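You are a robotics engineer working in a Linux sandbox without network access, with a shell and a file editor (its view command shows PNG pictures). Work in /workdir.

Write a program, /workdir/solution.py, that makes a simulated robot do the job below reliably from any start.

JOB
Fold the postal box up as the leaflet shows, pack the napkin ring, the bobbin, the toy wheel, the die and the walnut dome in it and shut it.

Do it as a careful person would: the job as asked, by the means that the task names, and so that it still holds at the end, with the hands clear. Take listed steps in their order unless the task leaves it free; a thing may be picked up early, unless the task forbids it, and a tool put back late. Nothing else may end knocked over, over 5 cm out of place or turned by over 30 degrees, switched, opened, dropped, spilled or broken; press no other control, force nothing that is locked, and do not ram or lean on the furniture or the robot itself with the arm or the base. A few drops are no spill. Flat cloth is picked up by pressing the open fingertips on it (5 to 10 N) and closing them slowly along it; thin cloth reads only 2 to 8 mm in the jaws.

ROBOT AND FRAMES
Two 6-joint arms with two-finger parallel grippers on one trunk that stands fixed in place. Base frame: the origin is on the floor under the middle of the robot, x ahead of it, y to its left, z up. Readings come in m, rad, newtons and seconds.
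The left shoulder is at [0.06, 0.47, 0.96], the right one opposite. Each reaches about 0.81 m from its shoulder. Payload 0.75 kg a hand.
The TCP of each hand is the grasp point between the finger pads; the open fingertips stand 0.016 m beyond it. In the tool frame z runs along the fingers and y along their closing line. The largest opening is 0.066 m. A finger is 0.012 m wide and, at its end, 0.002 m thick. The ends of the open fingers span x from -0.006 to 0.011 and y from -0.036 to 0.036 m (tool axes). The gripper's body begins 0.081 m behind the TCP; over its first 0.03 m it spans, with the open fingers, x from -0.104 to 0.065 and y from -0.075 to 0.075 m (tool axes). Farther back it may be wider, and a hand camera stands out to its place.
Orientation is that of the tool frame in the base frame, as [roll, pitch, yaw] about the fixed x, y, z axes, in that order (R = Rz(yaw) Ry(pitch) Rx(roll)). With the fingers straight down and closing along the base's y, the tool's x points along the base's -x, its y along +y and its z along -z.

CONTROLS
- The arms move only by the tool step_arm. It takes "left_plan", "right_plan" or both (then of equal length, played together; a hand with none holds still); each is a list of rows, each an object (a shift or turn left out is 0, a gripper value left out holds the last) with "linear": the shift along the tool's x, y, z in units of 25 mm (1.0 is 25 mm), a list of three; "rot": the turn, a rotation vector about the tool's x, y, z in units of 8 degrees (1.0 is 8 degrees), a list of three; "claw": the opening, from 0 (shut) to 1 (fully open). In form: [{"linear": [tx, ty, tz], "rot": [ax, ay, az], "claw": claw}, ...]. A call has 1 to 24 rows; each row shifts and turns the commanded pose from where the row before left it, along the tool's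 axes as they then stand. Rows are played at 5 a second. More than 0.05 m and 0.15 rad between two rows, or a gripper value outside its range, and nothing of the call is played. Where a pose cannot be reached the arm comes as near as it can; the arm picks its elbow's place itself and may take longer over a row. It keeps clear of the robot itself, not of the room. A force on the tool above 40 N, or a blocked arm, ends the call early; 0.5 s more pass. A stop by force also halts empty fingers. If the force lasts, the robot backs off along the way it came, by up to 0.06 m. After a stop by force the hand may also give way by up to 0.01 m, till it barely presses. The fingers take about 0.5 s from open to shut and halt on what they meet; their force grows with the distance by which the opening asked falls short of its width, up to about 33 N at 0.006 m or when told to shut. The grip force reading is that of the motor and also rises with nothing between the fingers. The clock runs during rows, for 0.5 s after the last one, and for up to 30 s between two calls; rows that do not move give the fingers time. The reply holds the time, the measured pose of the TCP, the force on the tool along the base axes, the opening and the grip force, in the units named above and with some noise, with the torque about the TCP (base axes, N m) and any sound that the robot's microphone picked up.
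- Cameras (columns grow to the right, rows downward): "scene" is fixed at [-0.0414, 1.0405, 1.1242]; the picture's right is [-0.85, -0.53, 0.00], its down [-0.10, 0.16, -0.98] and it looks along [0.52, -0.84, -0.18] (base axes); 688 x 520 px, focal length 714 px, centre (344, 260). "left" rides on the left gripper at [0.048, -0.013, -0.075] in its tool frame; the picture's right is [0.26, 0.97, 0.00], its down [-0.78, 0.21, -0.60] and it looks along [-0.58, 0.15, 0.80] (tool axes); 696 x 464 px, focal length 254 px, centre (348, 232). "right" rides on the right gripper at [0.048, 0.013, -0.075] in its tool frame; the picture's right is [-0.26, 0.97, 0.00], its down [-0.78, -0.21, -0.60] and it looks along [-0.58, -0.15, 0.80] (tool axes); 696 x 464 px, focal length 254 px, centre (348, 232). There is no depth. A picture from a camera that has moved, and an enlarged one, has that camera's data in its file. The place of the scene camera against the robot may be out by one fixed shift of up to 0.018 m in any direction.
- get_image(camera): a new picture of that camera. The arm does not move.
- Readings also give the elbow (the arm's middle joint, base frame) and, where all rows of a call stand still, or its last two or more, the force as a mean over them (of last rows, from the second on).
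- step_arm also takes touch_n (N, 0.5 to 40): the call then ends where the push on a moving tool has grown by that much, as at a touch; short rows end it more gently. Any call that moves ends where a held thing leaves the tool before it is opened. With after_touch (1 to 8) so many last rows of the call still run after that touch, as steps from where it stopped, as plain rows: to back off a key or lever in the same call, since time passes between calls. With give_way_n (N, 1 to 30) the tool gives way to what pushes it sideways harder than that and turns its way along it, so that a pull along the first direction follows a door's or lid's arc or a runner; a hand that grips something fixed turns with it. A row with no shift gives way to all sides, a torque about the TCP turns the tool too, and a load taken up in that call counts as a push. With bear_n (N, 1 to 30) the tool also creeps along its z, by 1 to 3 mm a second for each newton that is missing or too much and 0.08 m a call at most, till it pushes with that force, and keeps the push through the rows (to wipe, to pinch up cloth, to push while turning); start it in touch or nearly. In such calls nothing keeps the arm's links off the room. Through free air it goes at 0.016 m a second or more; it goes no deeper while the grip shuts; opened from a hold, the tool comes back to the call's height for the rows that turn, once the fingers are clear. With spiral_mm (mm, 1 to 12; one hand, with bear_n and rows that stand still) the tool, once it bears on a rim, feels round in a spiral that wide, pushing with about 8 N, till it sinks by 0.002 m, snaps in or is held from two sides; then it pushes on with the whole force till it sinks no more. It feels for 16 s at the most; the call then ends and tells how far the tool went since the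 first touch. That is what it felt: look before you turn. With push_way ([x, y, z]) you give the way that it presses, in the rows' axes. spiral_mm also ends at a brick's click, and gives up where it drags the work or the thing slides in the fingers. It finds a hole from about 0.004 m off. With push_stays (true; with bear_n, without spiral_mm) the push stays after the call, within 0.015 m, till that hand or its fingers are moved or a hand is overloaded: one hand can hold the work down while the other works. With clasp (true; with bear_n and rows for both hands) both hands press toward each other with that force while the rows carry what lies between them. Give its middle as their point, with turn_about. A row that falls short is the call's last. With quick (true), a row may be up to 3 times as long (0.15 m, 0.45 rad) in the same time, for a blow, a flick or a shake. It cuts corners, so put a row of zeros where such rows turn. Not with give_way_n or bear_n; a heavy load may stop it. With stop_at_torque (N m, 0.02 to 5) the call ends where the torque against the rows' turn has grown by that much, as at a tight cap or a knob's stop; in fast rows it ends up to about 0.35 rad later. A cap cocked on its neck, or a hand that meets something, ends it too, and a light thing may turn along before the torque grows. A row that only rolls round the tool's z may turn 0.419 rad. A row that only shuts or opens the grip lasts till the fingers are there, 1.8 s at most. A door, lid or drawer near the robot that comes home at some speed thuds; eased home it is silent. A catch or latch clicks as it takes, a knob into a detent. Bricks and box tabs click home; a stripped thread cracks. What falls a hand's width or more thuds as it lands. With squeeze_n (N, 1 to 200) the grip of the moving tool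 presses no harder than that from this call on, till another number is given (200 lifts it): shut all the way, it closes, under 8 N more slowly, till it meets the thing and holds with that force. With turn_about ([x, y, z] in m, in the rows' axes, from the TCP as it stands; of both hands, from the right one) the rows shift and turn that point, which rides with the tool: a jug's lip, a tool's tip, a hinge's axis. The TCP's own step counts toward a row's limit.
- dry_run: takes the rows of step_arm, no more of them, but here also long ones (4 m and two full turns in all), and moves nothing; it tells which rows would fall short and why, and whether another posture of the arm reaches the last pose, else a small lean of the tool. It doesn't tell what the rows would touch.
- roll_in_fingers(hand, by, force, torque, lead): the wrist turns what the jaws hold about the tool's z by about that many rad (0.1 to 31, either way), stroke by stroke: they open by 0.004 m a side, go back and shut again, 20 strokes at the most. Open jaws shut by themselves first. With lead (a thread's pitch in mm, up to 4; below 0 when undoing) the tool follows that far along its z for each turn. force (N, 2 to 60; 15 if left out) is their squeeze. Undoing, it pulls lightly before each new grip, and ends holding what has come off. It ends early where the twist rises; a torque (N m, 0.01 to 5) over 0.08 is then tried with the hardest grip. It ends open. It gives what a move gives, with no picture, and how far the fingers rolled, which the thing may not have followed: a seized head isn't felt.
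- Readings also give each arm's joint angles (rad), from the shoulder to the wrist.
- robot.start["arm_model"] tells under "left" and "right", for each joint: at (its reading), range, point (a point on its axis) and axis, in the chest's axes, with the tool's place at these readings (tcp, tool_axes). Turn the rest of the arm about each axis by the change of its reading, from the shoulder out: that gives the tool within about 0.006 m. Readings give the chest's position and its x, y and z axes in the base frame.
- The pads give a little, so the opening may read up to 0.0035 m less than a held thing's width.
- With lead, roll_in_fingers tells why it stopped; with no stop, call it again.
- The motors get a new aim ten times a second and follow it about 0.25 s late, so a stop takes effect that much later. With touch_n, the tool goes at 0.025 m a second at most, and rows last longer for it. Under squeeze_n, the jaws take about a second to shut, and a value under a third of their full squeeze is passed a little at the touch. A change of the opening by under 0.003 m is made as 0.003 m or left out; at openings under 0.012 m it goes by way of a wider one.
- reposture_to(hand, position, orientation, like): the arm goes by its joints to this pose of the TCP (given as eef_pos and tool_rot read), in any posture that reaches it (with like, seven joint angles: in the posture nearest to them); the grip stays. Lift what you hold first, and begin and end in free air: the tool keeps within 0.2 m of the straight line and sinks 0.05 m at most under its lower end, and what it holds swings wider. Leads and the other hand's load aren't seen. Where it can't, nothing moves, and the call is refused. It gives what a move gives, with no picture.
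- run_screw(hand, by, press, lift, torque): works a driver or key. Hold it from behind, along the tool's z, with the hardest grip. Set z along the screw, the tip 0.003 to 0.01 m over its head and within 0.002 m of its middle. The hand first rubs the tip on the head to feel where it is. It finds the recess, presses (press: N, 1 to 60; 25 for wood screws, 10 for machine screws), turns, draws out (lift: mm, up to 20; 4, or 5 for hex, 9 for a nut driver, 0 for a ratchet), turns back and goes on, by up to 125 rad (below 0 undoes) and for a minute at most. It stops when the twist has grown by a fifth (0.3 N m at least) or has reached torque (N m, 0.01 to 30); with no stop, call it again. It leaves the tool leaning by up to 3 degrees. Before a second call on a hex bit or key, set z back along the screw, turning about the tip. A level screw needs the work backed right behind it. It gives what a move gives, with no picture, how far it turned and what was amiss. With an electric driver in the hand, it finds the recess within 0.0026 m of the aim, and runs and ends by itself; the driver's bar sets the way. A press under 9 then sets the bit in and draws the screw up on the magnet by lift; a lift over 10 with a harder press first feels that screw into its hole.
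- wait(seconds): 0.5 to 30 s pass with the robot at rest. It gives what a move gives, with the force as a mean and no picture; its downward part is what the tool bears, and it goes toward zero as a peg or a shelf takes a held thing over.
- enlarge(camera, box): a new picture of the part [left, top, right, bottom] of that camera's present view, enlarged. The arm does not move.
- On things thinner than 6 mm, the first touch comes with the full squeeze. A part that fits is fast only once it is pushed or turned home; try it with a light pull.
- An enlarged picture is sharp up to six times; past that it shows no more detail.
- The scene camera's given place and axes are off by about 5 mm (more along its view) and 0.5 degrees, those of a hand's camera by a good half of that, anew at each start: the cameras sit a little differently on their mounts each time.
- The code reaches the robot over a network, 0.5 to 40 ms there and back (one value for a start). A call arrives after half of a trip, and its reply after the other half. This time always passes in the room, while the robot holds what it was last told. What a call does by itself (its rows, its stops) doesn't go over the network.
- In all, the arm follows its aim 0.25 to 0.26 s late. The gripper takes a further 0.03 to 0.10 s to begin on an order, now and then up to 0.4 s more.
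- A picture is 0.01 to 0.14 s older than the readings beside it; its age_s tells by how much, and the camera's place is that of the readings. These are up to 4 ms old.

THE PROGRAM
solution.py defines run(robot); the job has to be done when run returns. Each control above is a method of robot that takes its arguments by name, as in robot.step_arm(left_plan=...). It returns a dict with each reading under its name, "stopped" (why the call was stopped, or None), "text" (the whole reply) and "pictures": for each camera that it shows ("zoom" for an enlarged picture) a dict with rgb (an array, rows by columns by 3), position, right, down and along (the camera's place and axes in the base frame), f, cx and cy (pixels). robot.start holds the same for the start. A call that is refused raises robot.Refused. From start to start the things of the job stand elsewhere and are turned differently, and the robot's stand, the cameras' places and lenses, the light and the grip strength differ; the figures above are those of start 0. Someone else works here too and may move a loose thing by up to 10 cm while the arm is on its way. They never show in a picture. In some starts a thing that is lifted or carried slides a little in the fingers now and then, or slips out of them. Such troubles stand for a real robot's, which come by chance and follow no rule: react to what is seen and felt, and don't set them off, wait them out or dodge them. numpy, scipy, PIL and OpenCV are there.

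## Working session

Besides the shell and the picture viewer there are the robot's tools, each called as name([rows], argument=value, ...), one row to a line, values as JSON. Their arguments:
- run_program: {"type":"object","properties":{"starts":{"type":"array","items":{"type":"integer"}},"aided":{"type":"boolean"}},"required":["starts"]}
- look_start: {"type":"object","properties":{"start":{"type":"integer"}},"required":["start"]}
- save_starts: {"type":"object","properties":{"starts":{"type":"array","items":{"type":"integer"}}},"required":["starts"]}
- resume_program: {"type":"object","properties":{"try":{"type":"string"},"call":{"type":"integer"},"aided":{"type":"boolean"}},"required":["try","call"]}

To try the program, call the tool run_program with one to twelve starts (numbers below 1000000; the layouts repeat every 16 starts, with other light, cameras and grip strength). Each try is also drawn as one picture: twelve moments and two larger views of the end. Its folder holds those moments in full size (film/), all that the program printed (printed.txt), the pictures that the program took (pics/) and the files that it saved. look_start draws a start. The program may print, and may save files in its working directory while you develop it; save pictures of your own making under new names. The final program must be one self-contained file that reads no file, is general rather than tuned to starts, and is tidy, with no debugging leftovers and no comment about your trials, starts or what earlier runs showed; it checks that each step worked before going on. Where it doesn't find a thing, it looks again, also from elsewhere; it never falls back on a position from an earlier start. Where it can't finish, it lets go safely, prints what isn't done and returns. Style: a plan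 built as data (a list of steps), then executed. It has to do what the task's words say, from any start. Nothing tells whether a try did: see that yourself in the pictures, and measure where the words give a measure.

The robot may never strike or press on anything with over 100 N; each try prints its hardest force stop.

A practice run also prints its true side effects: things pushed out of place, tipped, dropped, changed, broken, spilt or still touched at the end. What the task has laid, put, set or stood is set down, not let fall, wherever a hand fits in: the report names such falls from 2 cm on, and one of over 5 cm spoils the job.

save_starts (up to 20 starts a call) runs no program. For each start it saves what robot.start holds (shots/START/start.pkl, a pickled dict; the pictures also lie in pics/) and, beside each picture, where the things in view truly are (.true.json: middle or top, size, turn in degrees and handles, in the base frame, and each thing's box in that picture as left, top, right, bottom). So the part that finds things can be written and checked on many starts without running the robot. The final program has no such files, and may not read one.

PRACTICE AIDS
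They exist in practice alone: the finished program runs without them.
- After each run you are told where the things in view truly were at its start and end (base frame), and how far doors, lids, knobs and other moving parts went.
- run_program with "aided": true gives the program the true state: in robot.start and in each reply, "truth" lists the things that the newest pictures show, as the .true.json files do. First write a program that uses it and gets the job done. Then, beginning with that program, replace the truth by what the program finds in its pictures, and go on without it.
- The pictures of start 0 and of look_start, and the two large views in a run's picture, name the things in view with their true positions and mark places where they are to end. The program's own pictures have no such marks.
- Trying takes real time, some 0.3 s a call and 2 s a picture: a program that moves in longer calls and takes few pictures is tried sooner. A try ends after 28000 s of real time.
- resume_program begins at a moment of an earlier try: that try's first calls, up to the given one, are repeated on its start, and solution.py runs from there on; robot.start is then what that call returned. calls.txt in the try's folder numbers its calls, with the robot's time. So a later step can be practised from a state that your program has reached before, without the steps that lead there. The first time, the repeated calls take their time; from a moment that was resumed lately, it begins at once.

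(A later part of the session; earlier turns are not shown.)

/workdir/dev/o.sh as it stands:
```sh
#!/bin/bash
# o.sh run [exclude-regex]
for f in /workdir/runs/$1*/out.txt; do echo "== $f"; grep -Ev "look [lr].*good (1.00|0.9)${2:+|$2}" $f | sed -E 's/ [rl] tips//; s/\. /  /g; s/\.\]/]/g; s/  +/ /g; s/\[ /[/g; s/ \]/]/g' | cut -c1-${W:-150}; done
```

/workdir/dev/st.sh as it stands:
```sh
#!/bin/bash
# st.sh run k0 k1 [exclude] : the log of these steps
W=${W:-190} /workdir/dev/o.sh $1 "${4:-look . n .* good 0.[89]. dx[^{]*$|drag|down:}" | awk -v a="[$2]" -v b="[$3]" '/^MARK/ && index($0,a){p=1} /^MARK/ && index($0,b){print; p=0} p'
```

```bash
cd /workdir; dev/st.sh 119_start65 22 24 'zzzz' | cut -c1-230 | head -70; echo; dev/st.sh 119_start68 21 24 'zzzz' | cut -c1-200 | head -70
```

```text
MARK 711 1317s 1074s [22] raise the back wall
 route from [0.375 0.331] 46 -> here right cost 0.36 score 0.81 {'figures': (1, 28, 34)} 
 T 714 {lid: -1}
 719 pin: [25.3 3 0.1] [25.3 -0.5 0.9] lag [-0.2 -1.2 2] F [1 1 22] w 3.6/4.0 sq 2
 721 swing [49 6]: [-209.1 3.2 134.4] [-209.1 -1.6 131.8] lag [2.9 0.5 2.6] F [-5 1 2] w 5.5/6.0 sq 0
 722 swing [88 11]: [-73.3 2.9 172.4] [-73.3 -1.7 170] lag [0.7 0.6 2.7] F [-6 0 0] w 5.2/6.0 sq 0
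 T 727 {right back ear: 89, box: (0.539, 0.087, 59.0, 0), die: (0.673, 0.112, 0.755, 0)}
MARK 727 1350s 1098s [23] pack the napkin ring
 route from [0.436 0.343] 59 -> [0.223 0.322] 66 left cost 0.00 score 0.69 {} 
 route from [0.436 0.343] 59 -> [0.223 0.322] 66 left cost 0.00 score 0.69 {} 
 T 732 {back wall: 32}
Trying to pack the napkin ring: the box has moved.
 T 737 {lid: 0}
 items toy 2.5 0.91 [2.3 2.3] wal 3.3 0.90 [1.8 3.3] bob 3.9 0.92 [0.3 3.3]
 items toy 2.5 0.91 [2 1.8] wal 3.3 0.90 [1.5 2.8] bob 3.9 0.92 [0 2.8] nap 10.2 0.85 [0 -0.2]
 items toy 2.5 0.91 [1.8 1.2] wal 3.3 0.90 [1.3 2.2] bob 3.9 0.92 [-0.2 2.2] nap 10.2 0.85 [-0.2 -0.8]
 items toy 2.5 0.91 [1.9 0.9] wal 3.3 0.90 [1.4 1.9] bob 3.9 0.92 [-0.1 1.9] nap 10.2 0.85 [-0.1 -1.1]
 items toy 2.5 0.91 [1.9 0.6] wal 3.3 0.90 [1.4 1.6] bob 3.9 0.92 [-0.1 1.6] nap 10.2 0.85 [-0.1 -1.4]
 items toy 2.5 0.91 [1.7 0.4] wal 3.3 0.90 [1.2 1.4] bob 3.8 0.91 [-1.3 1.4] nap 10.2 0.85 [-0.3 -1.6]
 items toy 2.5 0.91 [1.7 0.5] wal 3.3 0.90 [1.2 1.5] bob 3.8 0.91 [-1.3 1.5] nap 10.2 0.85 [-0.3 -1.5]
Trying to pack the napkin ring: the die is not to be seen.
 items wal 2.7 0.92 [1.1 1.8] toy 3.3 0.88 [0.6 0.3] bob 3.4 0.93 [0.1 1.8]
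 772 look: no fit
 items wal 2.7 0.92 [1.1 1.8] toy 3.3 0.88 [0.6 0.3] bob 3.4 0.93 [0.1 1.8] nap 7.5 0.81 [-0.4 0.3]
 items wal 2.7 0.92 [1.2 1.5] toy 3.3 0.88 [0.7 -0] bob 3.4 0.93 [0.2 1.5] nap 7.5 0.81 [-0.3 -0]
 items wal 2.7 0.92 [1.5 1.5] toy 3.3 0.88 [1 0] bob 3.4 0.93 [0.5 1.5] nap 7.5 0.81 [-0 0] die 17.6 0.33 [-2.5 -4]
 items wal 2.7 0.92 [1.6 1.4] toy 3.2 0.89 [-0.4 -0.1] bob 3.4 0.93 [0.6 1.4] nap 7.5 0.81 [0.1 -0.1] die 17.6 0.33 [-2.4 -4.1]
 items wal 2.7 0.92 [1.6 1.1] toy 2.7 0.92 [1.1 1.6] bob 3.4 0.93 [0.6 1.1] nap 7.5 0.81 [0.1 -0.4] die 17.6 0.33 [-2.4 -4.4]
 items wal 2.7 0.92 [1.6 1] toy 2.7 0.92 [1.1 1.5] bob 3.4 0.93 [0.6 1] nap 7.5 0.81 [0.1 -0.5] die 17.6 0.33 [-2.4 -4.5]
Trying to pack the napkin ring: the die is not to be seen.
 items wal 2.9 0.91 [-0 1.4] toy 2.9 0.89 [1 0.4] bob 3.8 0.91 [-1.5 0.4]
 803 look: no fit
 items wal 2.9 0.91 [-0 1.4] toy 2.9 0.89 [1 0.4] bob 3.8 0.91 [-1.5 0.4] nap 7.5 0.81 [-1.5 -0.1]
 items wal 2.9 0.91 [0.5 1.3] toy 2.9 0.89 [1.5 0.3] bob 3.8 0.91 [-1 0.3] nap 7.5 0.81 [-1 -0.2]
 items wal 2.9 0.91 [0.8 1.3] toy 2.9 0.89 [1.8 0.3] bob 3.8 0.91 [-0.7 0.3] nap 7.5 0.81 [-0.7 -0.2] die 18.2 0.34 [-1.7 -2.7]
 items wal 2.9 0.91 [1 1.3] toy 2.9 0.89 [2 0.3] bob 3.8 0.91 [-0.5 0.3] nap 7.5 0.81 [-0.5 -0.2] die 18.2 0.34 [-1.5 -2.7]
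 items toy 2.8 0.92 [0.1 1.5] wal 2.9 0.91 [1.1 1] bob 3.8 0.91 [-0.4 0] nap 7.5 0.81 [-0.4 -0.5] die 18.2 0.34 [-1.4 -3]
 items toy 2.8 0.92 [0.1 1.4] wal 2.9 0.91 [1.1 0.9] bob 3.8 0.91 [-0.4 -0.1] nap 7.5 0.81 [-0.4 -0.6] die 18.2 0.34 [-1.4 -3.1]
Trying to pack the napkin ring: the die is not to be seen.
 items wal 2.8 0.91 [0.4 1.3] toy 3.1 0.89 [-0.1 0.3] bob 3.2 0.93 [-1.1 0.3]
 834 look: no fit
 items wal 2.8 0.91 [0.4 1.3] toy 3.1 0.89 [-0.1 0.3] bob 3.2 0.93 [-1.1 0.3] nap 9.7 0.75 [-1.1 -0.2]
 items wal 2.8 0.91 [0.7 1.2] toy 3.1 0.89 [0.2 0.2] bob 3.2 0.93 [-0.8 0.2] nap 9.7 0.75 [-0.8 -0.3]
 items wal 2.8 0.91 [1 1.3] toy 3.1 0.89 [0.5 0.3] bob 3.2 0.93 [-0.5 0.3] nap 9.7 0.75 [-0.5 -0.2]
 items wal 2.8 0.91 [1.1 1.1] toy 3.1 0.89 [0.6 0.1] bob 3.2 0.93 [-0.4 0.1] nap 9.7 0.75 [-0.4 -0.4]
 items wal 2.8 0.91 [1.2 0.9] toy 3.1 0.89 [0.7 -0.1] bob 3.2 0.93 [-0.3 -0.1] nap 9.7 0.75 [-0.3 -0.6]
 items wal 2.8 0.91 [1.1 0.8] toy 3.1 0.89 [0.6 -0.2] bob 3.2 0.93 [-0.4 -0.2] nap 9.7 0.75 [-0.4 -0.7]
Trying to pack the napkin ring: the die is not to be seen.
 858 look r n 202 good 0.87 dx [1.1 -0.2 -0.3] err [1.9 1.6] -0.2 
 items toy 2.9 0.89 [1.6 1.9] bob 3.0 0.94 [0.6 2.9] wal 3.0 0.91 [2.1 2.9]
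 862 look: no fit
 items toy 2.9 0.89 [1.6 1.9] bob 3.0 0.94 [0.6 2.9] wal 3.0 0.91 [2.1 2.9] nap 11.1 0.72 [2.1 1.4]
 items toy 2.9 0.89 [1.2 1.2] bob 3.0 0.94 [0.2 2.2] wal 3.0 0.91 [1.7 2.2] nap 11.1 0.72 [1.7 0.7]
 items toy 2.9 0.89 [1.5 1] bob 3.0 0.94 [0.5 2] wal 3.0 0.91 [2 2] nap 11.1 0.72 [2 0.5]
 items toy 2.9 0.89 [1.3 0.9] bob 3.0 0.94 [0.3 1.9] wal 3.0 0.91 [1.8 1.9] nap 11.1 0.72 [1.8 0.4]
 items toy 2.9 0.91 [0.7 2.1] bob 3.0 0.94 [0.2 1.6] wal 3.0 0.91 [1.7 1.6] nap 11.1 0.72 [1.7 0.1]
 items toy 2.9 0.91 [0.7 2] bob 3.0 0.94 [0.2 1.5] wal 3.0 0.91 [1.7 1.5] nap 11.1 0.72 [1.7 0]
Trying to pack the napkin ring: the die is not to be seen.
 items toy 2.4 0.91 [1.1 0.5] wal 3.9 0.88 [0.6 3] bob 4.0 0.93 [1.1 1.5]
 items toy 2.4 0.91 [0.8 0.4] wal 3.9 0.88 [0.3 2.9] bob 4.0 0.93 [0.8 1.4] nap 8.8 0.81 [0.3 -1.1]
 items toy 2.4 0.91 [0.9 0.3] wal 3.9 0.88 [0.4 2.8] bob 4.0 0.93 [0.9 1.3] nap 8.8 0.81 [0.4 -1.2]
 items toy 2.4 0.91 [0.9 0.3] wal 3.9 0.88 [0.4 2.8] bob 4.0 0.93 [0.9 1.3] nap 8.8 0.81 [0.4 -1.2]
 items toy 2.4 0.91 [0.8 0.3] wal 3.9 0.88 [0.3 2.8] bob 4.0 0.93 [0.8 1.3] nap 8.8 0.81 [0.3 -1.2]
 items toy 2.4 0.91 [0.9 0.3] wal 3.9 0.88 [0.4 2.8] bob 4.0 0.93 [0.9 1.3] nap 7.5 0.86 [0.4 -2.7]
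 items toy 2.4 0.91 [0.8 0.3] wal 3.9 0.88 [0.3 2.8] bob 4.0 0.93 [0.8 1.3] nap 7.5 0.86 [0.3 -2.7]
Trying to pack the napkin ring: the die is not to be seen.
 915 look r n 219 good 0.88 dx [1.2 -0.3 -0.3] err [1.9 1.9] -0.2 
 items bob 2.8 0.95 [0.6 2.6] toy 2.9 0.89 [1.6 3.1] wal 3.1 0.91 [2.1 2.6]
 items bob 2.8 0.95 [0.6 2.2] toy 2.9 0.89 [1.6 2.7] wal 3.1 0.91 [2.1 2.2] nap 8.8 0.86 [0.6 -0.3]
 items bob 2.8 0.95 [0.4 1.8] toy 2.9 0.89 [1.4 2.3] wal 3.1 0.91 [1.9 1.8] nap 8.8 0.86 [0.4 -0.7]

MARK 700 1323s 1131s [21] lift the lid
 route from [0.411 0.31] 45 -> here right cost 0.48 score 0.82 {'grip': (0, 1, 24), 'top': 50} 
 T 706 {inner wall: 100}
 712 pin: [-55.6 2.7 1.2] [-53.9 -0.4 1.2] lag [-0.2 -1.1 1.3] F [1 1 34] w 3.6/4.0 sq 0
 713 look r n 185 good 0.89 dx [-0.2 0 0.2] err [5.7 0.7] -0.1 {'lid flap': (56, 56)}
 716 grip: [-298.6 -0.4 13.1] [-300.1 -0.4 12.1] lag [-1.5 0.4 0.2] F [-5 -1 2] w 1.8/0.0 sq 33
 717 lid 30: [-266.3 -1 116] [-268.2 -1 115.8] lag [1.4 1 2] F [3 -1 -5] w 2.0/0.0 sq 34
 718 lid 50: [-213.7 -1.4 172.2] [-215.6 -1.4 172.8] lag [-0.1 1.4 -0.4] F [-1 -0 -8] w 2.0/0.0 sq 33
 719 lid 17: [-286.6 -1.7 76.6] [-288.3 -1.7 76.1] lag [-0.4 1.7 -1.7] F [2 -1 -3] w 1.8/0.0 sq 33
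 T 725 {lid flap: 55}
MARK 725 1367s 1160s [22] raise the back wall
 route from [0.409 0.309] 45 -> here right cost 0.36 score 0.95 {'figures': (1, 28, 34)} 
 T 730 {lid: -1}
 735 pin: [23.2 1.2 1.2] [26.3 -0.6 1.2] lag [0.2 -0.3 1.3] F [-1 5 20] w 3.6/4.0 sq 0
 737 swing [50 6]: [-205.7 3.4 135.4] [-205.6 -1.3 132.9] lag [1.1 0.2 2.9] F [-5 0 1] w 5.3/6.0 sq 0
 738 swing [88 11]: [-73.4 3.1 173.2] [-73.4 -1.6 170.7] lag [0.8 0.6 2] F [-7 0 -1] w 5.3/6.0 sq 0
 T 743 {lid flap: 56, right back ear: 89, box: (0.556, 0.144, 59.0, 0)}
 doubt 3.9 743 look: no fit
 T 747 {lid: 0, back wall: 31, left back ear: 88}
 doubt 4.4 747 look r n 328 good 0.82 dx [-69.4 73.4 -0.1] err [-21.3 -54.2] -2.8 {'back wall': (114, 31), 'lid': (60, 0)}
Trying to raise the back wall: Number of samples, -3, must be non-negative..
BUG
Traceback (most recent call last):
 File "/workdir/src/j_two.py", line 477, in ways
 course, solids = self.course(angles), panel_solids(angles, 6 * MM)
 ~~~~~~~~~~~^^^^^^^^
 File "/workdir/src/j_two.py", line 462, in course
 return np.linspace((back, lid), (88, max(lid, 11) + 10 * (lid > 20)), int((88 - back) / 5) + 2)
 ~~~~~~~~~~~^^^^^^^^^^^^^^^^^^^^^^^^^^^^^^^^^^^^^^^^^^^^^^^^^^^^^^^^^^^^^^^^^^^^^^^^^^^^^
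ValueError: Number of samples, -3, must be non-negative.
 756 look r n 52 good 0.88 dx [-0.1 0.1 0.1] err [3.7 1] -0.4 
 items die 3.1 0.91 [-0.2 0] bob 3.5 0.89 [-0.2 -0.5] wal 7.4 0.75 [1.8 -1] nap 7.7 0.77 [-0.7 -0.5] toy 10.3 0.64 [2.3 -0.5]
 items die 3.1 0.91 [-0.2 0.1] bob 3.5 0.89 [-0.2 -0.4] wal 5.6 0.80 [1.8 0.6] nap 7.7 0.77 [-0.7 -0.4] toy 10.3 0.64 [2.3 -0.4]
 763 look l n 321 good 0.89 dx [0.1 0.5 -0.5] err [4.1 0.6] -0.4 
 items die 3.1 0.91 [-0.6 0.4] bob 3.5 0.89 [-0.6 -0.1] wal 5.6 0.80 [1.4 0.9] nap 6.0 0.90 [-0.1 -0.1] toy 10.3 0.64 [1.9 -0.1]
MARK 763 1457s 1212s [23] pack the napkin ring
 route from [0.498 0.294] 59 -> [0.272 0.309] 56 left cost 0.00 score 0.96 {} 
Trying to pack the napkin ring: the right arm has no free way.
 items die 2.5 0.93 [-0.5 0.8] bob 4.0 0.87 [-0.5 0.8] toy 4.4 0.89 [-0.5 0.8] nap 7.7 0.75 [-1 0.3] wal 9.9 0.71 [2 1.8]
 items die 2.5 0.93 [-0.9 0.5] wal 2.7 0.91 [1.1 -0] bob 4.0 0.87 [-0.9 0.5] toy 4.4 0.89 [-0.9 0.5] nap 7.7 0.75 [-1.4 -0]
 route from [0.498 0.295] 59 -> [0.272 0.309] 56 left cost 0.00 score 1.06 {} 
 route from [0.498 0.295] 59 -> [0.272 0.309] 56 left cost 0.00 score 1.06 {} 
 784 drag: [-46.1 -10.2 3.7] [-6.5 28.6 3.7] lag [1.5 0.6 0.2] F [5 5 8] w 55.4/56.0 sq 0
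 785 drag: [-95.8 -2 3.6] [-56.1 36.7 3.6] lag [-8.6 2.2 0.4] F [9 5 17] w 55.4/56.0 sq 0
 786 drag: [-155.1 9 3.5] [-114.2 46.7 3.6] lag [-1.4 -0 0.3] F [8 6 15] w 55.6/56.0 sq 0
 787 drag: [-212.4 18.8 3.9] [-170.6 56 3.8] lag [4 -1.2 -0.1] F [8 4 10] w 55.9/56.0 sq 1
 T 792 {lid: -1, right back ear: 88, back wall: 28, box: (0.427, -0.008, 57.0, 0)}
 items die 2.6 0.93 [0.2 0.9] bob 3.4 0.89 [0.2 0.9] toy 4.7 0.85 [-1.3 0.9] nap 6.8 0.78 [0.7 0.9] wal 9.0 0.70 [2.7 1.9]
 items wal 2.1 0.92 [1.8 -0.1] die 2.6 0.93 [-0.2 0.4] bob 3.4 0.89 [-0.2 0.4] toy 4.7 0.85 [-1.7 0.4] nap 6.8 0.78 [0.3 0.4]
 route from [0.299 0.31] 57 -> here left cost 0.00 score 0.96 {} 
 804 spot napkin ring 0.87 moved [-0.7 0] err [-0.4 0.4] {'wal': 15.8, 'die': 14.8, 'toy': 16.5, 'bob': 16.3, 'nap': 4.8}
 807 took napkin ring: [5.9 -234.5 6.3] [-20.8 -264.3 6.4] lag [0.9 0.7 0.7] F [-4 2 1] w 40.0/0.0 sq 16
 T 810 {napkin ring: (0.437, -0.06, 0.813, 0)}
 814 left napkin ring: [-39.1 -5.7 70.6] [-50.1 -58.6 70.6] lag [-0.5 -0.4 1.6] F [4 -1 -2] w 54.0/54.0 sq 0
 T 815 {napkin ring: (0.436, -0.057, 0.757, 0)}
 815 packed ['napkin ring'] []
MARK 815 1632s 1388s [24] pack the bobbin
```

```bash
cd /workdir; cat src/h_things.py
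```

```text
# ---------------------------------------------------------------- finding the things

PROFILES = {"napkin ring": [((16, 0), (19, 0), (21, 9), (21, 19), (19, 28), (16, 28))],     # radius and height, mm
            "bobbin": [((17, 0), (17, 3)), ((11, 0), (11, 32)), ((17, 29), (17, 32))],
            "toy wheel": [((20.5, 0), (20.5, 16)), ((8, 0), (8, 20))],
            "die": [((21, 0), (21, 30))],
            "walnut dome": [((20, 0), (20, 12), (16, 21), (10, 28))]}
LOOKS = {"napkin ring": (-0.6, 0.24, -1.5), "bobbin": (-0.04, 0.57, -0.14), "toy wheel": (0.22, 0.2, -0.1),
         "die": (0.22, 0.16, 0), "walnut dome": (-0.24, 0.3, -0.1)}                         # as Search.looks gives them


def circle(step, start=0.0):
    return np.array([level(start + a * DEG) for a in range(0, 361, step)])


def item_bodies(name, at, floor=TABLE):
    """A thing's convex parts."""
    rim = circle(90, at[2] + np.pi / 4) if name == "die" else circle(20)
    arcs = [rim[k:k + 3] for k in range(0, 18, 2)] if name == "napkin ring" else [rim]
    return [np.vstack([(arc * radius + UP * height) * MM for radius, height in part]) + np.r_[at[:2], floor]
            for part in PROFILES[name] for arc in arcs]


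class Search:
    """A hand's picture, prepared for finding the named things on the table or on the card."""

    def __init__(self, world, hand, view, names, q=None):
        arm, self.world, self.view = world.arms[hand], world, view
        self.camera, corners = world.camera(hand, arm.pose(q)), np.array(list(product((-1, 1), repeat=3)))
        solids = world.fixed + world.other_arm(hand) * (q is None)
        known = [np.maximum(c + corners * half @ R.T, (-9, -9, TABLE)) for c, R, half, _ in solids]
        for name, at in {**world.items, **world.contents()}.items():
            known += item_bodies(name, at) * (name not in names)
        card = view.mask(*world.to_box(self.camera), world.angles, 1)
        known = grown(view.drawn(*self.camera, known), 4) | grown(card, 4) & grown(1 - card, 4)
        known |= grown(finger_mask(view, arm, arm.width if q is None else OPEN), 12)
        known[:8] = known[-8:] = known[:, :8] = known[:, -8:] = 1
        foreign, plain = ramp(view.warmth, -0.3, -0.05), (card > known) & (view.warmth > 0.3)
        if plain.any():
            red = np.log(cv2.GaussianBlur(view.pic["rgb"].astype("f4"), (0, 0), 1.5) + 4) @ np.float32([1, -1.6, 0.6])
            red, pale = red - np.median(red[plain]), np.percentile(view.warmth[plain], 30) - view.warmth
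            glow = ramp(view.light / np.median(view.light[plain]), 1.1, 1.3) * ramp(-pale, 0.08, 0.14)
            foreign = np.where(card, np.max([ramp(red, 0.04, 0.08), ramp(pale, 0.05, 0.11), glow], 0), foreign)
        self.evidence = (2 * foreign - 1) * (1 - known)

    def window(self, name, at):
        """The part of the picture round a thing, with the thing's silhouette and a band round it."""
        mask = self.view.drawn(*self.camera, item_bodies(name, at))
        x, y, width, height = cv2.boundingRect(mask)
        band = max(2, (width + height) // 18)
        part = np.s_[max(y - band, 0):y + height + band, max(x - band, 0):x + width + band]
        return part, mask[part] > 0, grown(mask[part], band) > mask[part]

    def score(self, name, at):
        part, mask, band = self.window(name, at)
        return (self.evidence[part][mask].sum() - self.evidence[part][band].sum()) / max(mask.sum() + band.sum(), 60)

    def fit(self, name, at, steps=(6, 3, 1.5, 0.7)):
        """The place near another where a thing's silhouette fits best, and how well (up to 1)."""
        turns = np.arange(0, 90 if name == "die" else 1, 15) * DEG
        best = max((self.score(name, np.r_[at[:2], yaw]), *at[:2], yaw) for yaw in turns)
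        moves = np.diag([MM, MM, 2.5 * DEG])[:2 + (name == "die")]
        for step in steps:
            for _ in range(4):
                best, last = max(best, *((self.score(name, to), *to) for to in best[1:] + step * np.r_[moves, -moves])), best
                if best == last:
                    break
        return best[0], np.array(best[1:])

    def gone(self, name, at):
        """Whether the picture shows bare ground where a thing should be."""
        part, mask, _ = self.window(name, at)
        shown = np.count_nonzero(self.evidence[part][mask])
        return shown > 2000 and self.evidence[part][mask].sum() < -0.8 * shown

    def looks(self, name, at):
        """A thing's brightness against the table's, its warmth, and the brightness of its top's middle against the rest."""
        part, mask, band = self.window(name, at)
        light, warmth, known = np.log(self.view.light[part] + 4), self.view.warmth[part], self.evidence[part] != 0
        top = self.view.drawn(*self.camera, [np.r_[at[:2], TABLE + ITEMS[name][1] * MM] + 8 * MM * circle(60)])[part] > 0
        own = np.percentile(light[mask & known], 75)
        return own - np.percentile(light[band], 80), np.median(warmth[mask & known]), np.median(light[top]) - own if top.any() else 0

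    def judge(self, names, near):
        """For each name: how badly it suits the blob at a place, how well its silhouette fits, and where."""
        fits = [(name, *self.fit(name, near, (6, 3, 1.5))) for name in names]
        unlike = [np.subtract(self.looks(name, at), LOOKS[name]) ** 2 @ (12, 70, 4) if score > 0.3 else 9 for name, score, at in fits]
        return [(25 * (1 - score) + min(cost, 9), score, at) for cost, (_, score, at) in zip(unlike, fits)]

    def sightings(self, names):
        """What is made of each blob."""
        plane = on_table(self.view, self.camera[0] - UP * 0.014, self.camera[1], self.evidence)[0]
        free = (distance(GRID, [self.world.table]) < -0.008) & (distance(GRID + UP * 0.014, self.world.fixed) > 0.008)
        for _ in range(len(ITEMS) + 3):
            score, at, _ = best_spot(plane, [(0, shape([circle(20) * 0.02]))], free)
            if score < 0.3:
                break
            free &= np.linalg.norm(GRID[..., :2] - at, axis=2) > 0.03
            yield self.judge(names, at)


def identify(world, names, sightings, least=0.55):
    """Give the things the sightings that suit them best. Gives the names that are left without a good one."""
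    blobs = []
    for best, sighting in sorted(((min(fits, key=lambda fit: fit[0]), fits) for fits in sightings), key=lambda both: both[0][0]):
        if all(np.linalg.norm((best[2] - at)[:2]) > 0.03 for at, _ in blobs):
            blobs.append((best[2], sighting))
    costs = np.array([[fit[0] for fit in sighting] for _, sighting in blobs]).reshape(-1, len(names))
    fits = {names[j]: blobs[i][1][j] for i, j in zip(*linear_sum_assignment(costs))}
    note_items(world, fits)
    world.items.update({name: at for name, (_, score, at) in fits.items() if score > least})
    return [name for name in names if name not in fits or fits[name][1] <= least]


def find_items(world, names, near=None):
    """Look for these things round where they were last seen, or else near a place, and then all over the table."""
    pts = GRID[::8, ::8].reshape(-1, 3)
    pts = pts[(distance(pts, [world.table]) < -0.01) & (distance(pts + UP * 0.02, world.fixed) > 0.01)]
    unseen, sightings, missing = np.ones(len(pts)), [], names
    for attempt, least in enumerate((0.72, 0.66, 0.6, 0.55, 0.5, 0.45, 0.45)):
        last = np.array([world.items.get(name, near)[:2] for name in missing])
        hands = sorted(HANDS, key=lambda hand: np.linalg.norm(shoulder(hand)[:2] - last.mean(0)) + 0.1 * (hand == "left"))
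        hand, apart = hands[attempt % 3 == 2], np.linalg.norm(pts[:, None, :2] - last, axis=2)
        world.rest(world.arms[hand].other.hand)
        worth = unseen * np.exp(-apart / (0.04 + 0.025 * attempt)).sum(1)
        view, shows = overlook(world, hand, pts, worth, 0.28 + 0.02 * attempt, TABLE + 0.13)
        unseen *= 1 - 0.85 * shows
        if view:
            world.match(hand, view, searches=())
            sightings += Search(world, hand, view, names).sightings(names)
        missing = identify(world, names, sightings, least)
        if not missing:
            break
    for name in names:
        if name in world.items:
            world.record(name, world.items[name])
        if name in missing and name not in world.packed:
            raise Failed(f"the {name} is not to be seen")


def spot(world, hand, name):
    """Measure a thing's place from close by. If it is gone, or is another thing, find all anew."""
    was, names = world.items[name], list(world.items)
    search = Search(world, hand, View(world.picture(hand)), [name])
    score, at = search.fit(name, was)
    costs = {other: fit[0] for other, fit in zip(names, search.judge(names, at))}
    note_spot(world, name, score, at, costs)
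    if score > 0.55 and costs[name] < min(costs.values()) + 3:
        world.items[name] = at
    else:
        find_items(world, names)
        raise Moved(f"the {name} was not where it had been seen")


def check_contents(world, hand):
    """Look into the box, and search for any thing that is not where it was put."""
    view = View(world.picture(hand))
    gone = {name: at for name, at in world.contents().items() if Search(world, hand, view, [name]).gone(name, at)}
    note_packed(world, gone)
    for name, at in gone.items():
        world.items[name] = at
        del world.packed[name]
    if gone:
        find_items(world, list(world.items))


def survey(world):
    """Find everything, and with that the errors of both arms."""
    views, names = first_looks(world), list(ITEMS)
    for hand in (views[-1][0], world.arms[views[-1][0]].other.hand, None):
        world.items = {}
        find_room(world, views)
        identify(world, names, [fits for by, q, view in views for fits in Search(world, by, view, names, q).sightings(names)])
        if hand:
            world.rest(world.arms[hand].other.hand)
            world.inspect(hand)
    find_items(world, names, world.to_base((X_ * 0.3, np.eye(3)))[0])
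```

```bash
cd /workdir; sed -n 1,327p src/f_world.py
```

```text
# ---------------------------------------------------------------- what the robot knows

LOCAL = np.r_[[0.7 * MM] * 3, [0.2 * DEG] * 3]                  # pose error that changes from place to place
ARM_ERRORS = np.r_[np.array([1.2, 0.6, 0.9, 3.5, 2, 3]) * DEG, [1 * MM] * 3, [2.5 * MM] * 3, LOCAL]
HANDS = ("left", "right")
SEARCHES = (0.04, 9), (0.14, 45), (0.3, 180)                    # how far round a place the box is searched: m, degrees
SIGHT = unit([-0.13, 0, 1])                                     # where a hand camera sees clear of the fingers
ITEMS = {"napkin ring": (42, 28), "bobbin": (34, 32), "toy wheel": (41, 20), "die": (30, 30),
         "walnut dome": (40, 28)}                               # width and height, mm


def arm_covariance(hand):
    """The covariance of an arm's errors. Its joints' offsets turn the hand far more than they shift it."""
    P, J = np.diag(ARM_ERRORS ** 2), forward(hand, np.array([0.7, 0.6, 1.4, 0, 1.1, 0.7]))[2][:3]
    shift = np.c_[J, np.zeros((3, 12))]
    return P - P @ shift.T @ np.linalg.solve(shift @ P @ shift.T + np.eye(3) * (5 * MM) ** 2, shift @ P)


def box_frame(place):
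    """Origin and axes of the box frame for a place (x, y, heading), or for many."""
    x, y, heading = np.moveaxis(np.asarray(place, float), -1, 0)
    c, s, zero = np.cos(heading), np.sin(heading), 0 * x
    B = np.stack([np.stack(row, -1) for row in ((c, -s, zero), (s, c, zero), (zero, zero, zero + 1))], -2)
    return np.stack([x, y, zero + TABLE + HALF], -1), B


def rest_pose(hand):
    return tool_at(np.r_[shoulder(hand)[:2] + (0.22, 0), 1.08], -UP, Y_, 0, OPEN)


def item_solid(name, at, floor=TABLE):
    width, height = np.array(ITEMS[name]) * MM
    radius = width / 2 * (1.35 if name == "die" else 1)
    return block((-radius, -radius, 0), (radius, radius, height), origin=np.r_[at[:2], floor], corner=radius)


def spreads(angles, free, spread):
    """How far each panel may be from where it is believed to be."""
    loose = {NAMES[k] for name in free for k in CARRIED[name]} | {name for name in angles if abs(angles[name]) > 4 * DEG}
    return np.array([spread if name in free else 4 if "ear" in name and PANELS[name]["parent"] in loose else
                     1.2 if name in loose else 0.4 for name in NAMES[1:]]) * DEG


class World:
    """The arms, the box and the things round it; one filter follows the arms' errors and the box's place."""

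    def __init__(self, robot):
        self.robot = robot
        self.x = np.zeros(39)
        self.P = block_diag(*map(arm_covariance, HANDS), np.zeros((3, 3)))
        self.arms = {hand: Arm(robot, hand, self.x[18 * k:18 * k + 18]) for k, hand in enumerate(HANDS)}
        self.arms["left"].other, self.arms["right"].other = self.arms["right"], self.arms["left"]
        self.angles = dict.fromkeys(NAMES[1:], 0.0)
        self.table = None                                       # the top as a solid
        self.fixed = list(ROBOT)                                # solids to keep clear of
        self.close = None                                       # the same without room to spare
        self.items = {}                                         # x, y and turn of each thing that lies on the table
        self.packed = {}                                        # the same of each that lies in the box, box frame
        self.casts = {}                                         # of each camera's pictures

    @property
    def place(self):
        return self.x[36:]

    def to_base(self, pose):
        t, B = box_frame(self.place)
        return (t + B @ pose[0], B @ pose[1], *pose[2:])

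    def to_box(self, pose):
        t, B = box_frame(self.place)
        return ((pose[0] - t) @ B, B.T @ pose[1], *pose[2:])

    def point_in_box(self, at):
        t, B = box_frame(self.place)
        return (at - t) @ B

    def boxed(self, at):
        """Whether a place of the table lies between the box's four walls."""
        return self.angles["front wall"] > 60 * DEG and np.abs(self.point_in_box(np.r_[at[:2], 0])[:2]).max() < 0.078

    def disturbed(self, shift=5 * MM, spin=2 * DEG):
        """The box may have moved by about so much."""
        self.P[36:, 36:] += np.diag([shift, shift, spin]) ** 2

    def record(self, name, at):
        """Record where a thing is, on the table or in the box."""
        self.items[name] = at
        if self.boxed(at):
            self.packed[name] = np.r_[self.point_in_box(self.items.pop(name) * [1, 1, 0])[:2], at[2] - self.place[2]]

    def contents(self):
        """Where the things in the box are in the base frame."""
        return {name: at @ box_frame(self.place)[1].T + self.place for name, at in self.packed.items()}

    def camera(self, hand, pose=None):
        """Where a hand's camera is, or would be at a pose of the tool."""
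        arm = self.arms[hand]
        p, R = pose[:2] if pose else arm.pose()
        return p + R @ arm.mount[0], R @ arm.mount[1]

    def picture(self, hand):
        """A new picture with its colour cast, which stays near that camera's usual one."""
        pic, casts = self.robot.get_image(camera=hand)["pictures"][hand], self.casts.setdefault(hand, [])
        casts.append(cast_of(pic))
        return {**pic, "cast": np.clip(casts[-1], np.median(casts) - 0.04, np.median(casts) + 0.04)}

    def fit(self, hand, view, angles, free=(), spread=8):
        """Fit the card's silhouette in a hand's picture. Gives the fit and what the filter needs to take it in."""
        arm, k = self.arms[hand], 18 * HANDS.index(hand)
        keep, arm.travel, near = np.exp(-arm.travel / 0.7), 0.0, slice(k + 12, k + 18)
        self.x[near] *= keep
        self.P[near] *= keep
        self.P[:, near] *= keep
        self.P[near, near] += np.diag(LOCAL ** 2) * (1 - keep ** 2)
        (p, R), (t, B), c = arm.pose(), box_frame(self.place), self.camera(hand)[0]
        H, lever = np.zeros((6, 39)), np.eye(6)
        lever[:3, 3:] = -skew(c - p)
        H[:, k:k + 6], H[:, near] = lever @ forward(hand, arm.q)[2], lever
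        H[:3, k + 6:k + 9], H[:3, k + 9:k + 12] = R, np.eye(3)
        H[0, 36] = H[1, 37] = H[5, 38] = -1
        H[:3, 38] = -cross(UP, c - t)
        H = np.vstack([B.T @ H[:3], B.T @ H[3:]])
        prior = np.diag(np.r_[np.zeros(6), spreads(angles, free, spread)] ** 2)
        prior[:6, :6] = S = H @ self.P @ H.T + np.diag([0.2 * MM] * 3 + [0.05 * DEG] * 3) ** 2
        fit = view.fit(*self.to_box(self.camera(hand)), angles, prior)
        return fit and dict(fit, gain=self.P @ H.T @ np.linalg.inv(S), prior=S)

    def take_in(self, fit):
        self.x += fit["gain"] @ fit["x"][:6]
        self.P -= fit["gain"] @ (fit["prior"] - fit["cov"][:6, :6]) @ fit["gain"].T
        self.angles = fit["angles"]

    # ---- moves in free air

    def obstacles(self, hand, but=None, arms=True, thick=4 * MM):
        """All solids that this arm has to keep clear of; with no thickness given to the card, the box is left out."""
        t, B = box_frame(self.place)
        solids = [(t + B @ c, B @ R, half, 0) for c, R, half, _ in panel_solids(self.angles, thick)]
        solids = self.fixed + (solids + [item_solid(*item) for item in self.contents().items()]) * (thick > 0)
        solids += [item_solid(name, at) for name, at in self.items.items() if name != but]
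        return solids + self.other_arm(hand) * arms

    def closely(self, work, *args):
        """Do something by the close outline of the leaflet and the benches, to get at a thing beside them."""
        wide, self.fixed = self.fixed, self.close
        try:
            return work(*args)
        finally:
            self.fixed = wide

    def other_arm(self, hand):
        other = self.arms[hand].other
        links = link_points(other.hand, other.q, *other.pose())
        return [block(at - 0.035, at + 0.035) for at in links] + hand_solids(*other.pose(), other.width)

    def crowded(self, hand, pose):
        """Whether the other arm is in the way of a hand that goes to this pose."""
        return distance(placed(BODY, *pose[:2]), self.other_arm(hand)).min() < 0.05

    def gaps(self, hand, p, R, opening):
        """How far the arm stays from everything at each of these tool poses."""
        solids = self.obstacles(hand)
        pts = np.concatenate([placed(BODY, p, R), fingers_at(p, R, opening)], -2)
        links = link_points(hand, np.nan_to_num(self.arms[hand].joints_for(p, R)), p, R)
        return np.minimum(np.minimum(distance(pts, solids), pts[..., 2] - TABLE).min(-1),
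                          distance(links, solids).min(-1) - 0.035)

    def travel(self, hand, pose):
        """Bring a hand to a pose (p, R, opening) of the base frame, over whatever stands between."""
        arm = self.arms[hand]
        start, end = arm.goal, arm.joints_for(*pose[:2])
        if np.isnan(end).any():
            raise Failed(f"out of the {hand} arm's reach")
        best = None
        for up in (0, 0.12, 0.25, 0.4, 0.6, 0.85):
            for back in (0, 0.35, 0.7)[:3 if up else 1]:
                lift = up * np.array([0, -1, back, 0, 0.3 * back, 0])
                corners = np.array([start, lifted(start, lift), lifted(end, lift), end])
                qs = np.vstack([np.linspace(a, b, int(np.abs(b - a).max() / 0.06) + 2)
                                for a, b in zip(corners, corners[1:])])
                p, R = (np.array(part) for part in zip(*map(arm.pose, qs)))
                gaps = self.gaps(hand, p, R, max(arm.width, pose[2]))
                ends = np.min([gaps[k] + 0.3 * np.linalg.norm(p - p[k], axis=1) + 0.015 * np.abs(qs - qs[k]).max(1)
                               for k in (0, -1)], 0)
                short = (np.minimum(ends - 3 * MM, 35 * MM) - gaps).max()
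                if best is None or short < best[0] - 2 * MM:
                    best = short, gaps.min() - min(gaps[0], gaps[-1], 0), corners[1:]
            if best[0] <= 0:
                break
        if best[1] < -2 * MM:
            raise Failed(f"the {hand} arm has no free way")
        arm.swing(best[2], pose[2])

    def passage(self, hand, name, start, end, lowest, slack=0.0):
        """Poses that carry a thing between two holds, round the raised lid and no higher than need be, to a least height."""
        arm, solids = self.arms[hand], self.obstacles(hand, name, arms=False)
        (p0, R0), (p1, R1), ups = start, end, np.array([15, 30, 46, 62]) * MM
        spin = wrap(np.arctan2(*(R1 @ R0.T)[1::-1, 0]))
        tip0, tip1, ts = p0 + R0 @ TIP, p1 + R1 @ TIP, np.linspace(0, 1, 25)[:, None]
        side, best = cross(UP, unit(tip1 - tip0 + 1e-6)), (-9, None)
        for bulge, whole in product((0, 0.06, -0.06, 0.12, -0.12, 0.2, -0.2), (0, -np.sign(spin))):
            tips = tip0 + (tip1 - tip0) * ts + side * bulge * np.sin(np.pi * ts)
            R = box_frame(ts * UP * (spin + 2 * np.pi * whole))[1] @ R0
            p = tips - R @ TIP + ups[:, None, None] * UP
            load = tips * [1, 1, 0] + (TABLE + ups[:, None, None] + 0.034) * UP
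            gaps = np.min([distance(placed(BODY, p, R), solids).min(2) - 0.012, distance(load, solids) - 0.034,
                           distance(fingers_at(p, R, ITEMS[name][0] * MM), solids).min(2) - 0.005], 0)
            k = np.minimum(gaps, 0.005).argmax(0)
            k[-1] = max(k[-1], np.searchsorted(ups, lowest))
            k = np.max([np.pad(k, 2, "edge")[n:n + len(k)] for n in range(5)], 0), np.arange(len(k))
            q = arm.joints_for(p[k], R)
            if joint_margin(q) > -0.05 - 5 * slack and np.abs(q[-1] - arm.joints_for(p[k][-1], R1)).max() < 0.1:
                score = min(gaps[k].min(), 0.004) - 0.01 * abs(bulge) - 0.002 * abs(whole)
                best = max(best, (score, list(zip(p[k], R))), key=lambda option: option[0])
            if best[0] > 0.003:
                break
        return best[1] if best[0] > -0.012 - slack else None

    def rest(self, hand):
        """Draw an arm back over the robot's deck."""
        if np.linalg.norm(self.arms[hand].pose()[0] - rest_pose(hand)[0]) > 0.03 and not self.arms[hand].load:
            self.travel(hand, rest_pose(hand))

    def vantages(self, hand, target, reach, tilts, lowest=0.0):
        """Tool poses from which a hand's camera sees a point from so far, with how far the joints have to go."""
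        arm = self.arms[hand]
        sights = [leaning(tilt * DEG, level(side * DEG)) for tilt in tilts for side in range(0, 360, 30 if tilt else 360)]
        clear = axes(SIGHT, arm.mount[1][:, 0]).T
        R = np.array([axes(sight, level(yaw * DEG)) @ clear for sight in sights for yaw in range(0, 360, 20)])
        p = target - reach * R @ SIGHT - R @ arm.mount[0]
        q = arm.joints_for(p, R)
        far = (np.abs(q - arm.goal) * [1, 1, 1, 0.5, 0.5, 0.5]).max(1)
        i = np.flatnonzero((joint_margin(q[:, None]) > 0.08) & (p[:, 2] > lowest))
        i = i[self.gaps(hand, p[i], R[i], OPEN) > 0.025] if len(i) else i
        return [((p[k], R[k], OPEN), far[k]) for k in i[np.argsort(far[i])]]

    # ---- looking at the box

    def explain(self, hand, view, free, spread):
        """The better of two fits: from the believed angles, and from those that cover most of the card."""
        fit = self.fit(hand, view, self.angles, free, spread)
        if free and (spread > 5 or not (fit and fit["sound"])):
            camera = (fit["c"], fit["R"]) if fit and fit["sound"] else self.to_box(self.camera(hand))
            angles = view.scan(*camera, fit["angles"] if fit and fit["sound"] else self.angles, list(free))
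            other = self.fit(hand, view, angles, free, 8)
            if other and (not fit or (other["sound"], other["cover"] - 150) > (fit["sound"], fit["cover"])
                          or other["cover"] > 1.12 * fit["cover"] + 300):
                return other
        return fit

    def match(self, hand, view, free=(), spread=8, searches=SEARCHES[:2]):
        """Take in what a picture shows of the box, searching for it if need be. Tells whether it was made out."""
        fit, kept = self.explain(hand, view, free, spread), (self.place.copy(), self.P.copy())
        for span, swing in searches:
            if fit and fit["sound"]:
                break
            score, place = search_box(view, *self.camera(hand), self.angles, kept[0], span, swing)
            if score > 0.25:
                self.place[:] = place
                self.disturbed(12 * MM, 4 * DEG)
                fit = self.explain(hand, view, free, spread)
                if not (fit and fit["sound"] and fit["count"] > 70):
                    fit, self.place[:], self.P = None, kept[0], kept[1].copy()
        seen(self, hand, fit, free)
        if fit and fit["sound"]:
            self.take_in(fit)
        return bool(fit and fit["sound"])

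    def look(self, hand, free=(), held=()):
        """Check and refine the box's place from where the hand is; held are the bodies in its fingers."""
        view, was = View(self.picture(hand)), self.place.copy()
        view.hide(grown(view.drawn(*self.camera(hand), held), 10))
        if not self.match(hand, view, free, 3):
            card, ground = view.cover(*self.to_box(self.camera(hand)), self.angles)
            if ground > 0.2 * card + 1000:
                raise Moved("the box is not where it was")
        if np.linalg.norm((self.place - was) * [1, 1, 0.15]) > 0.022:
            raise Moved("the box has moved")

    def viewpoints(self, hand, free):
        """Poses to see the box from, first those that tell most about its place and these panels' angles."""
        arm, options, (t, B) = self.arms[hand], [], box_frame(self.place)
        sprung = {**self.angles, "back wall": 45 * DEG, "lid": 25 * DEG}         # a lid that has not stayed shut
        states = [self.angles] + [sprung] * ("lid" in free and bool(self.packed))
        watched = np.isin(EDGE_PANEL, CARRIED[free[-1]] if free else range(8))
        pts = np.vstack([edge_points(angles, watched)[0] for angles in states])
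        screens = [((c - t) @ B, B.T @ R, *size) for c, R, *size in self.fixed + self.other_arm(hand)]
        sweep = [block((-0.3, -0.08, 0), (0.1, 0.08, 0.22), B, t)] * ("lid" in free)
        for reach in (0.24, 0.32):
            near = self.vantages(hand, t + B @ pts.mean(0) * 0.8, reach, (0, 18, 36, 52), TABLE + 0.11)
            near = [(pose, far) for pose, far in near if distance(fingers_at(*pose), sweep).min() > 0][:130]
            for pose, far in near[:10] + near[10::3]:
                camera = self.to_box(self.camera(hand, pose))
                options.append((sum(arm.view.doubt(*camera, angles, free, screens) for angles in states) + 0.8 * far, pose))
        return sorted(options, key=lambda option: option[0])

    def inspect(self, hand, free=()):
        """Measure the box's place and these panels' angles, from elsewhere and with the other hand if need be."""
        tried = []
        for attempt, hand in enumerate([hand, hand, self.arms[hand].other.hand, hand]):
            kept = self.place.copy()
            if attempt:
                self.rest(self.arms[hand].other.hand)
            if attempt == 3:
                self.rest(hand)
                self.search_scene()
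            options = [option for option in self.viewpoints(hand, free)
                       if all(np.linalg.norm(option[1][0] - at) > 0.1 for at in tried[-2:] * (attempt < 3))]
            if options:
                self.travel(hand, options[0][1])
                tried.append(options[0][1][0])
                believed = self.angles                          # a view chosen for quite other angles is not trusted
                if measure(self, hand, free, options[0][0], SEARCHES[:2 + (attempt > 1)]) and (
                        attempt or all(abs(self.angles[name] - believed[name]) < 20 * DEG for name in free)):
                    return
        self.place[:] = kept
        raise Failed("the box can't be made out")

    def search_scene(self, *earlier):
        """Find the box anew with the scene camera, or in an earlier picture that shows more of it."""
        score, place = max((search_box(View(pic), *stated_camera(pic), self.angles, self.place, 0.9, 180)
                            for pic in (self.picture("scene"), *earlier)), key=lambda found: found[0])
        if score > 0.2:
            self.place[:] = place
        self.disturbed(40 * MM, 8 * DEG)
```

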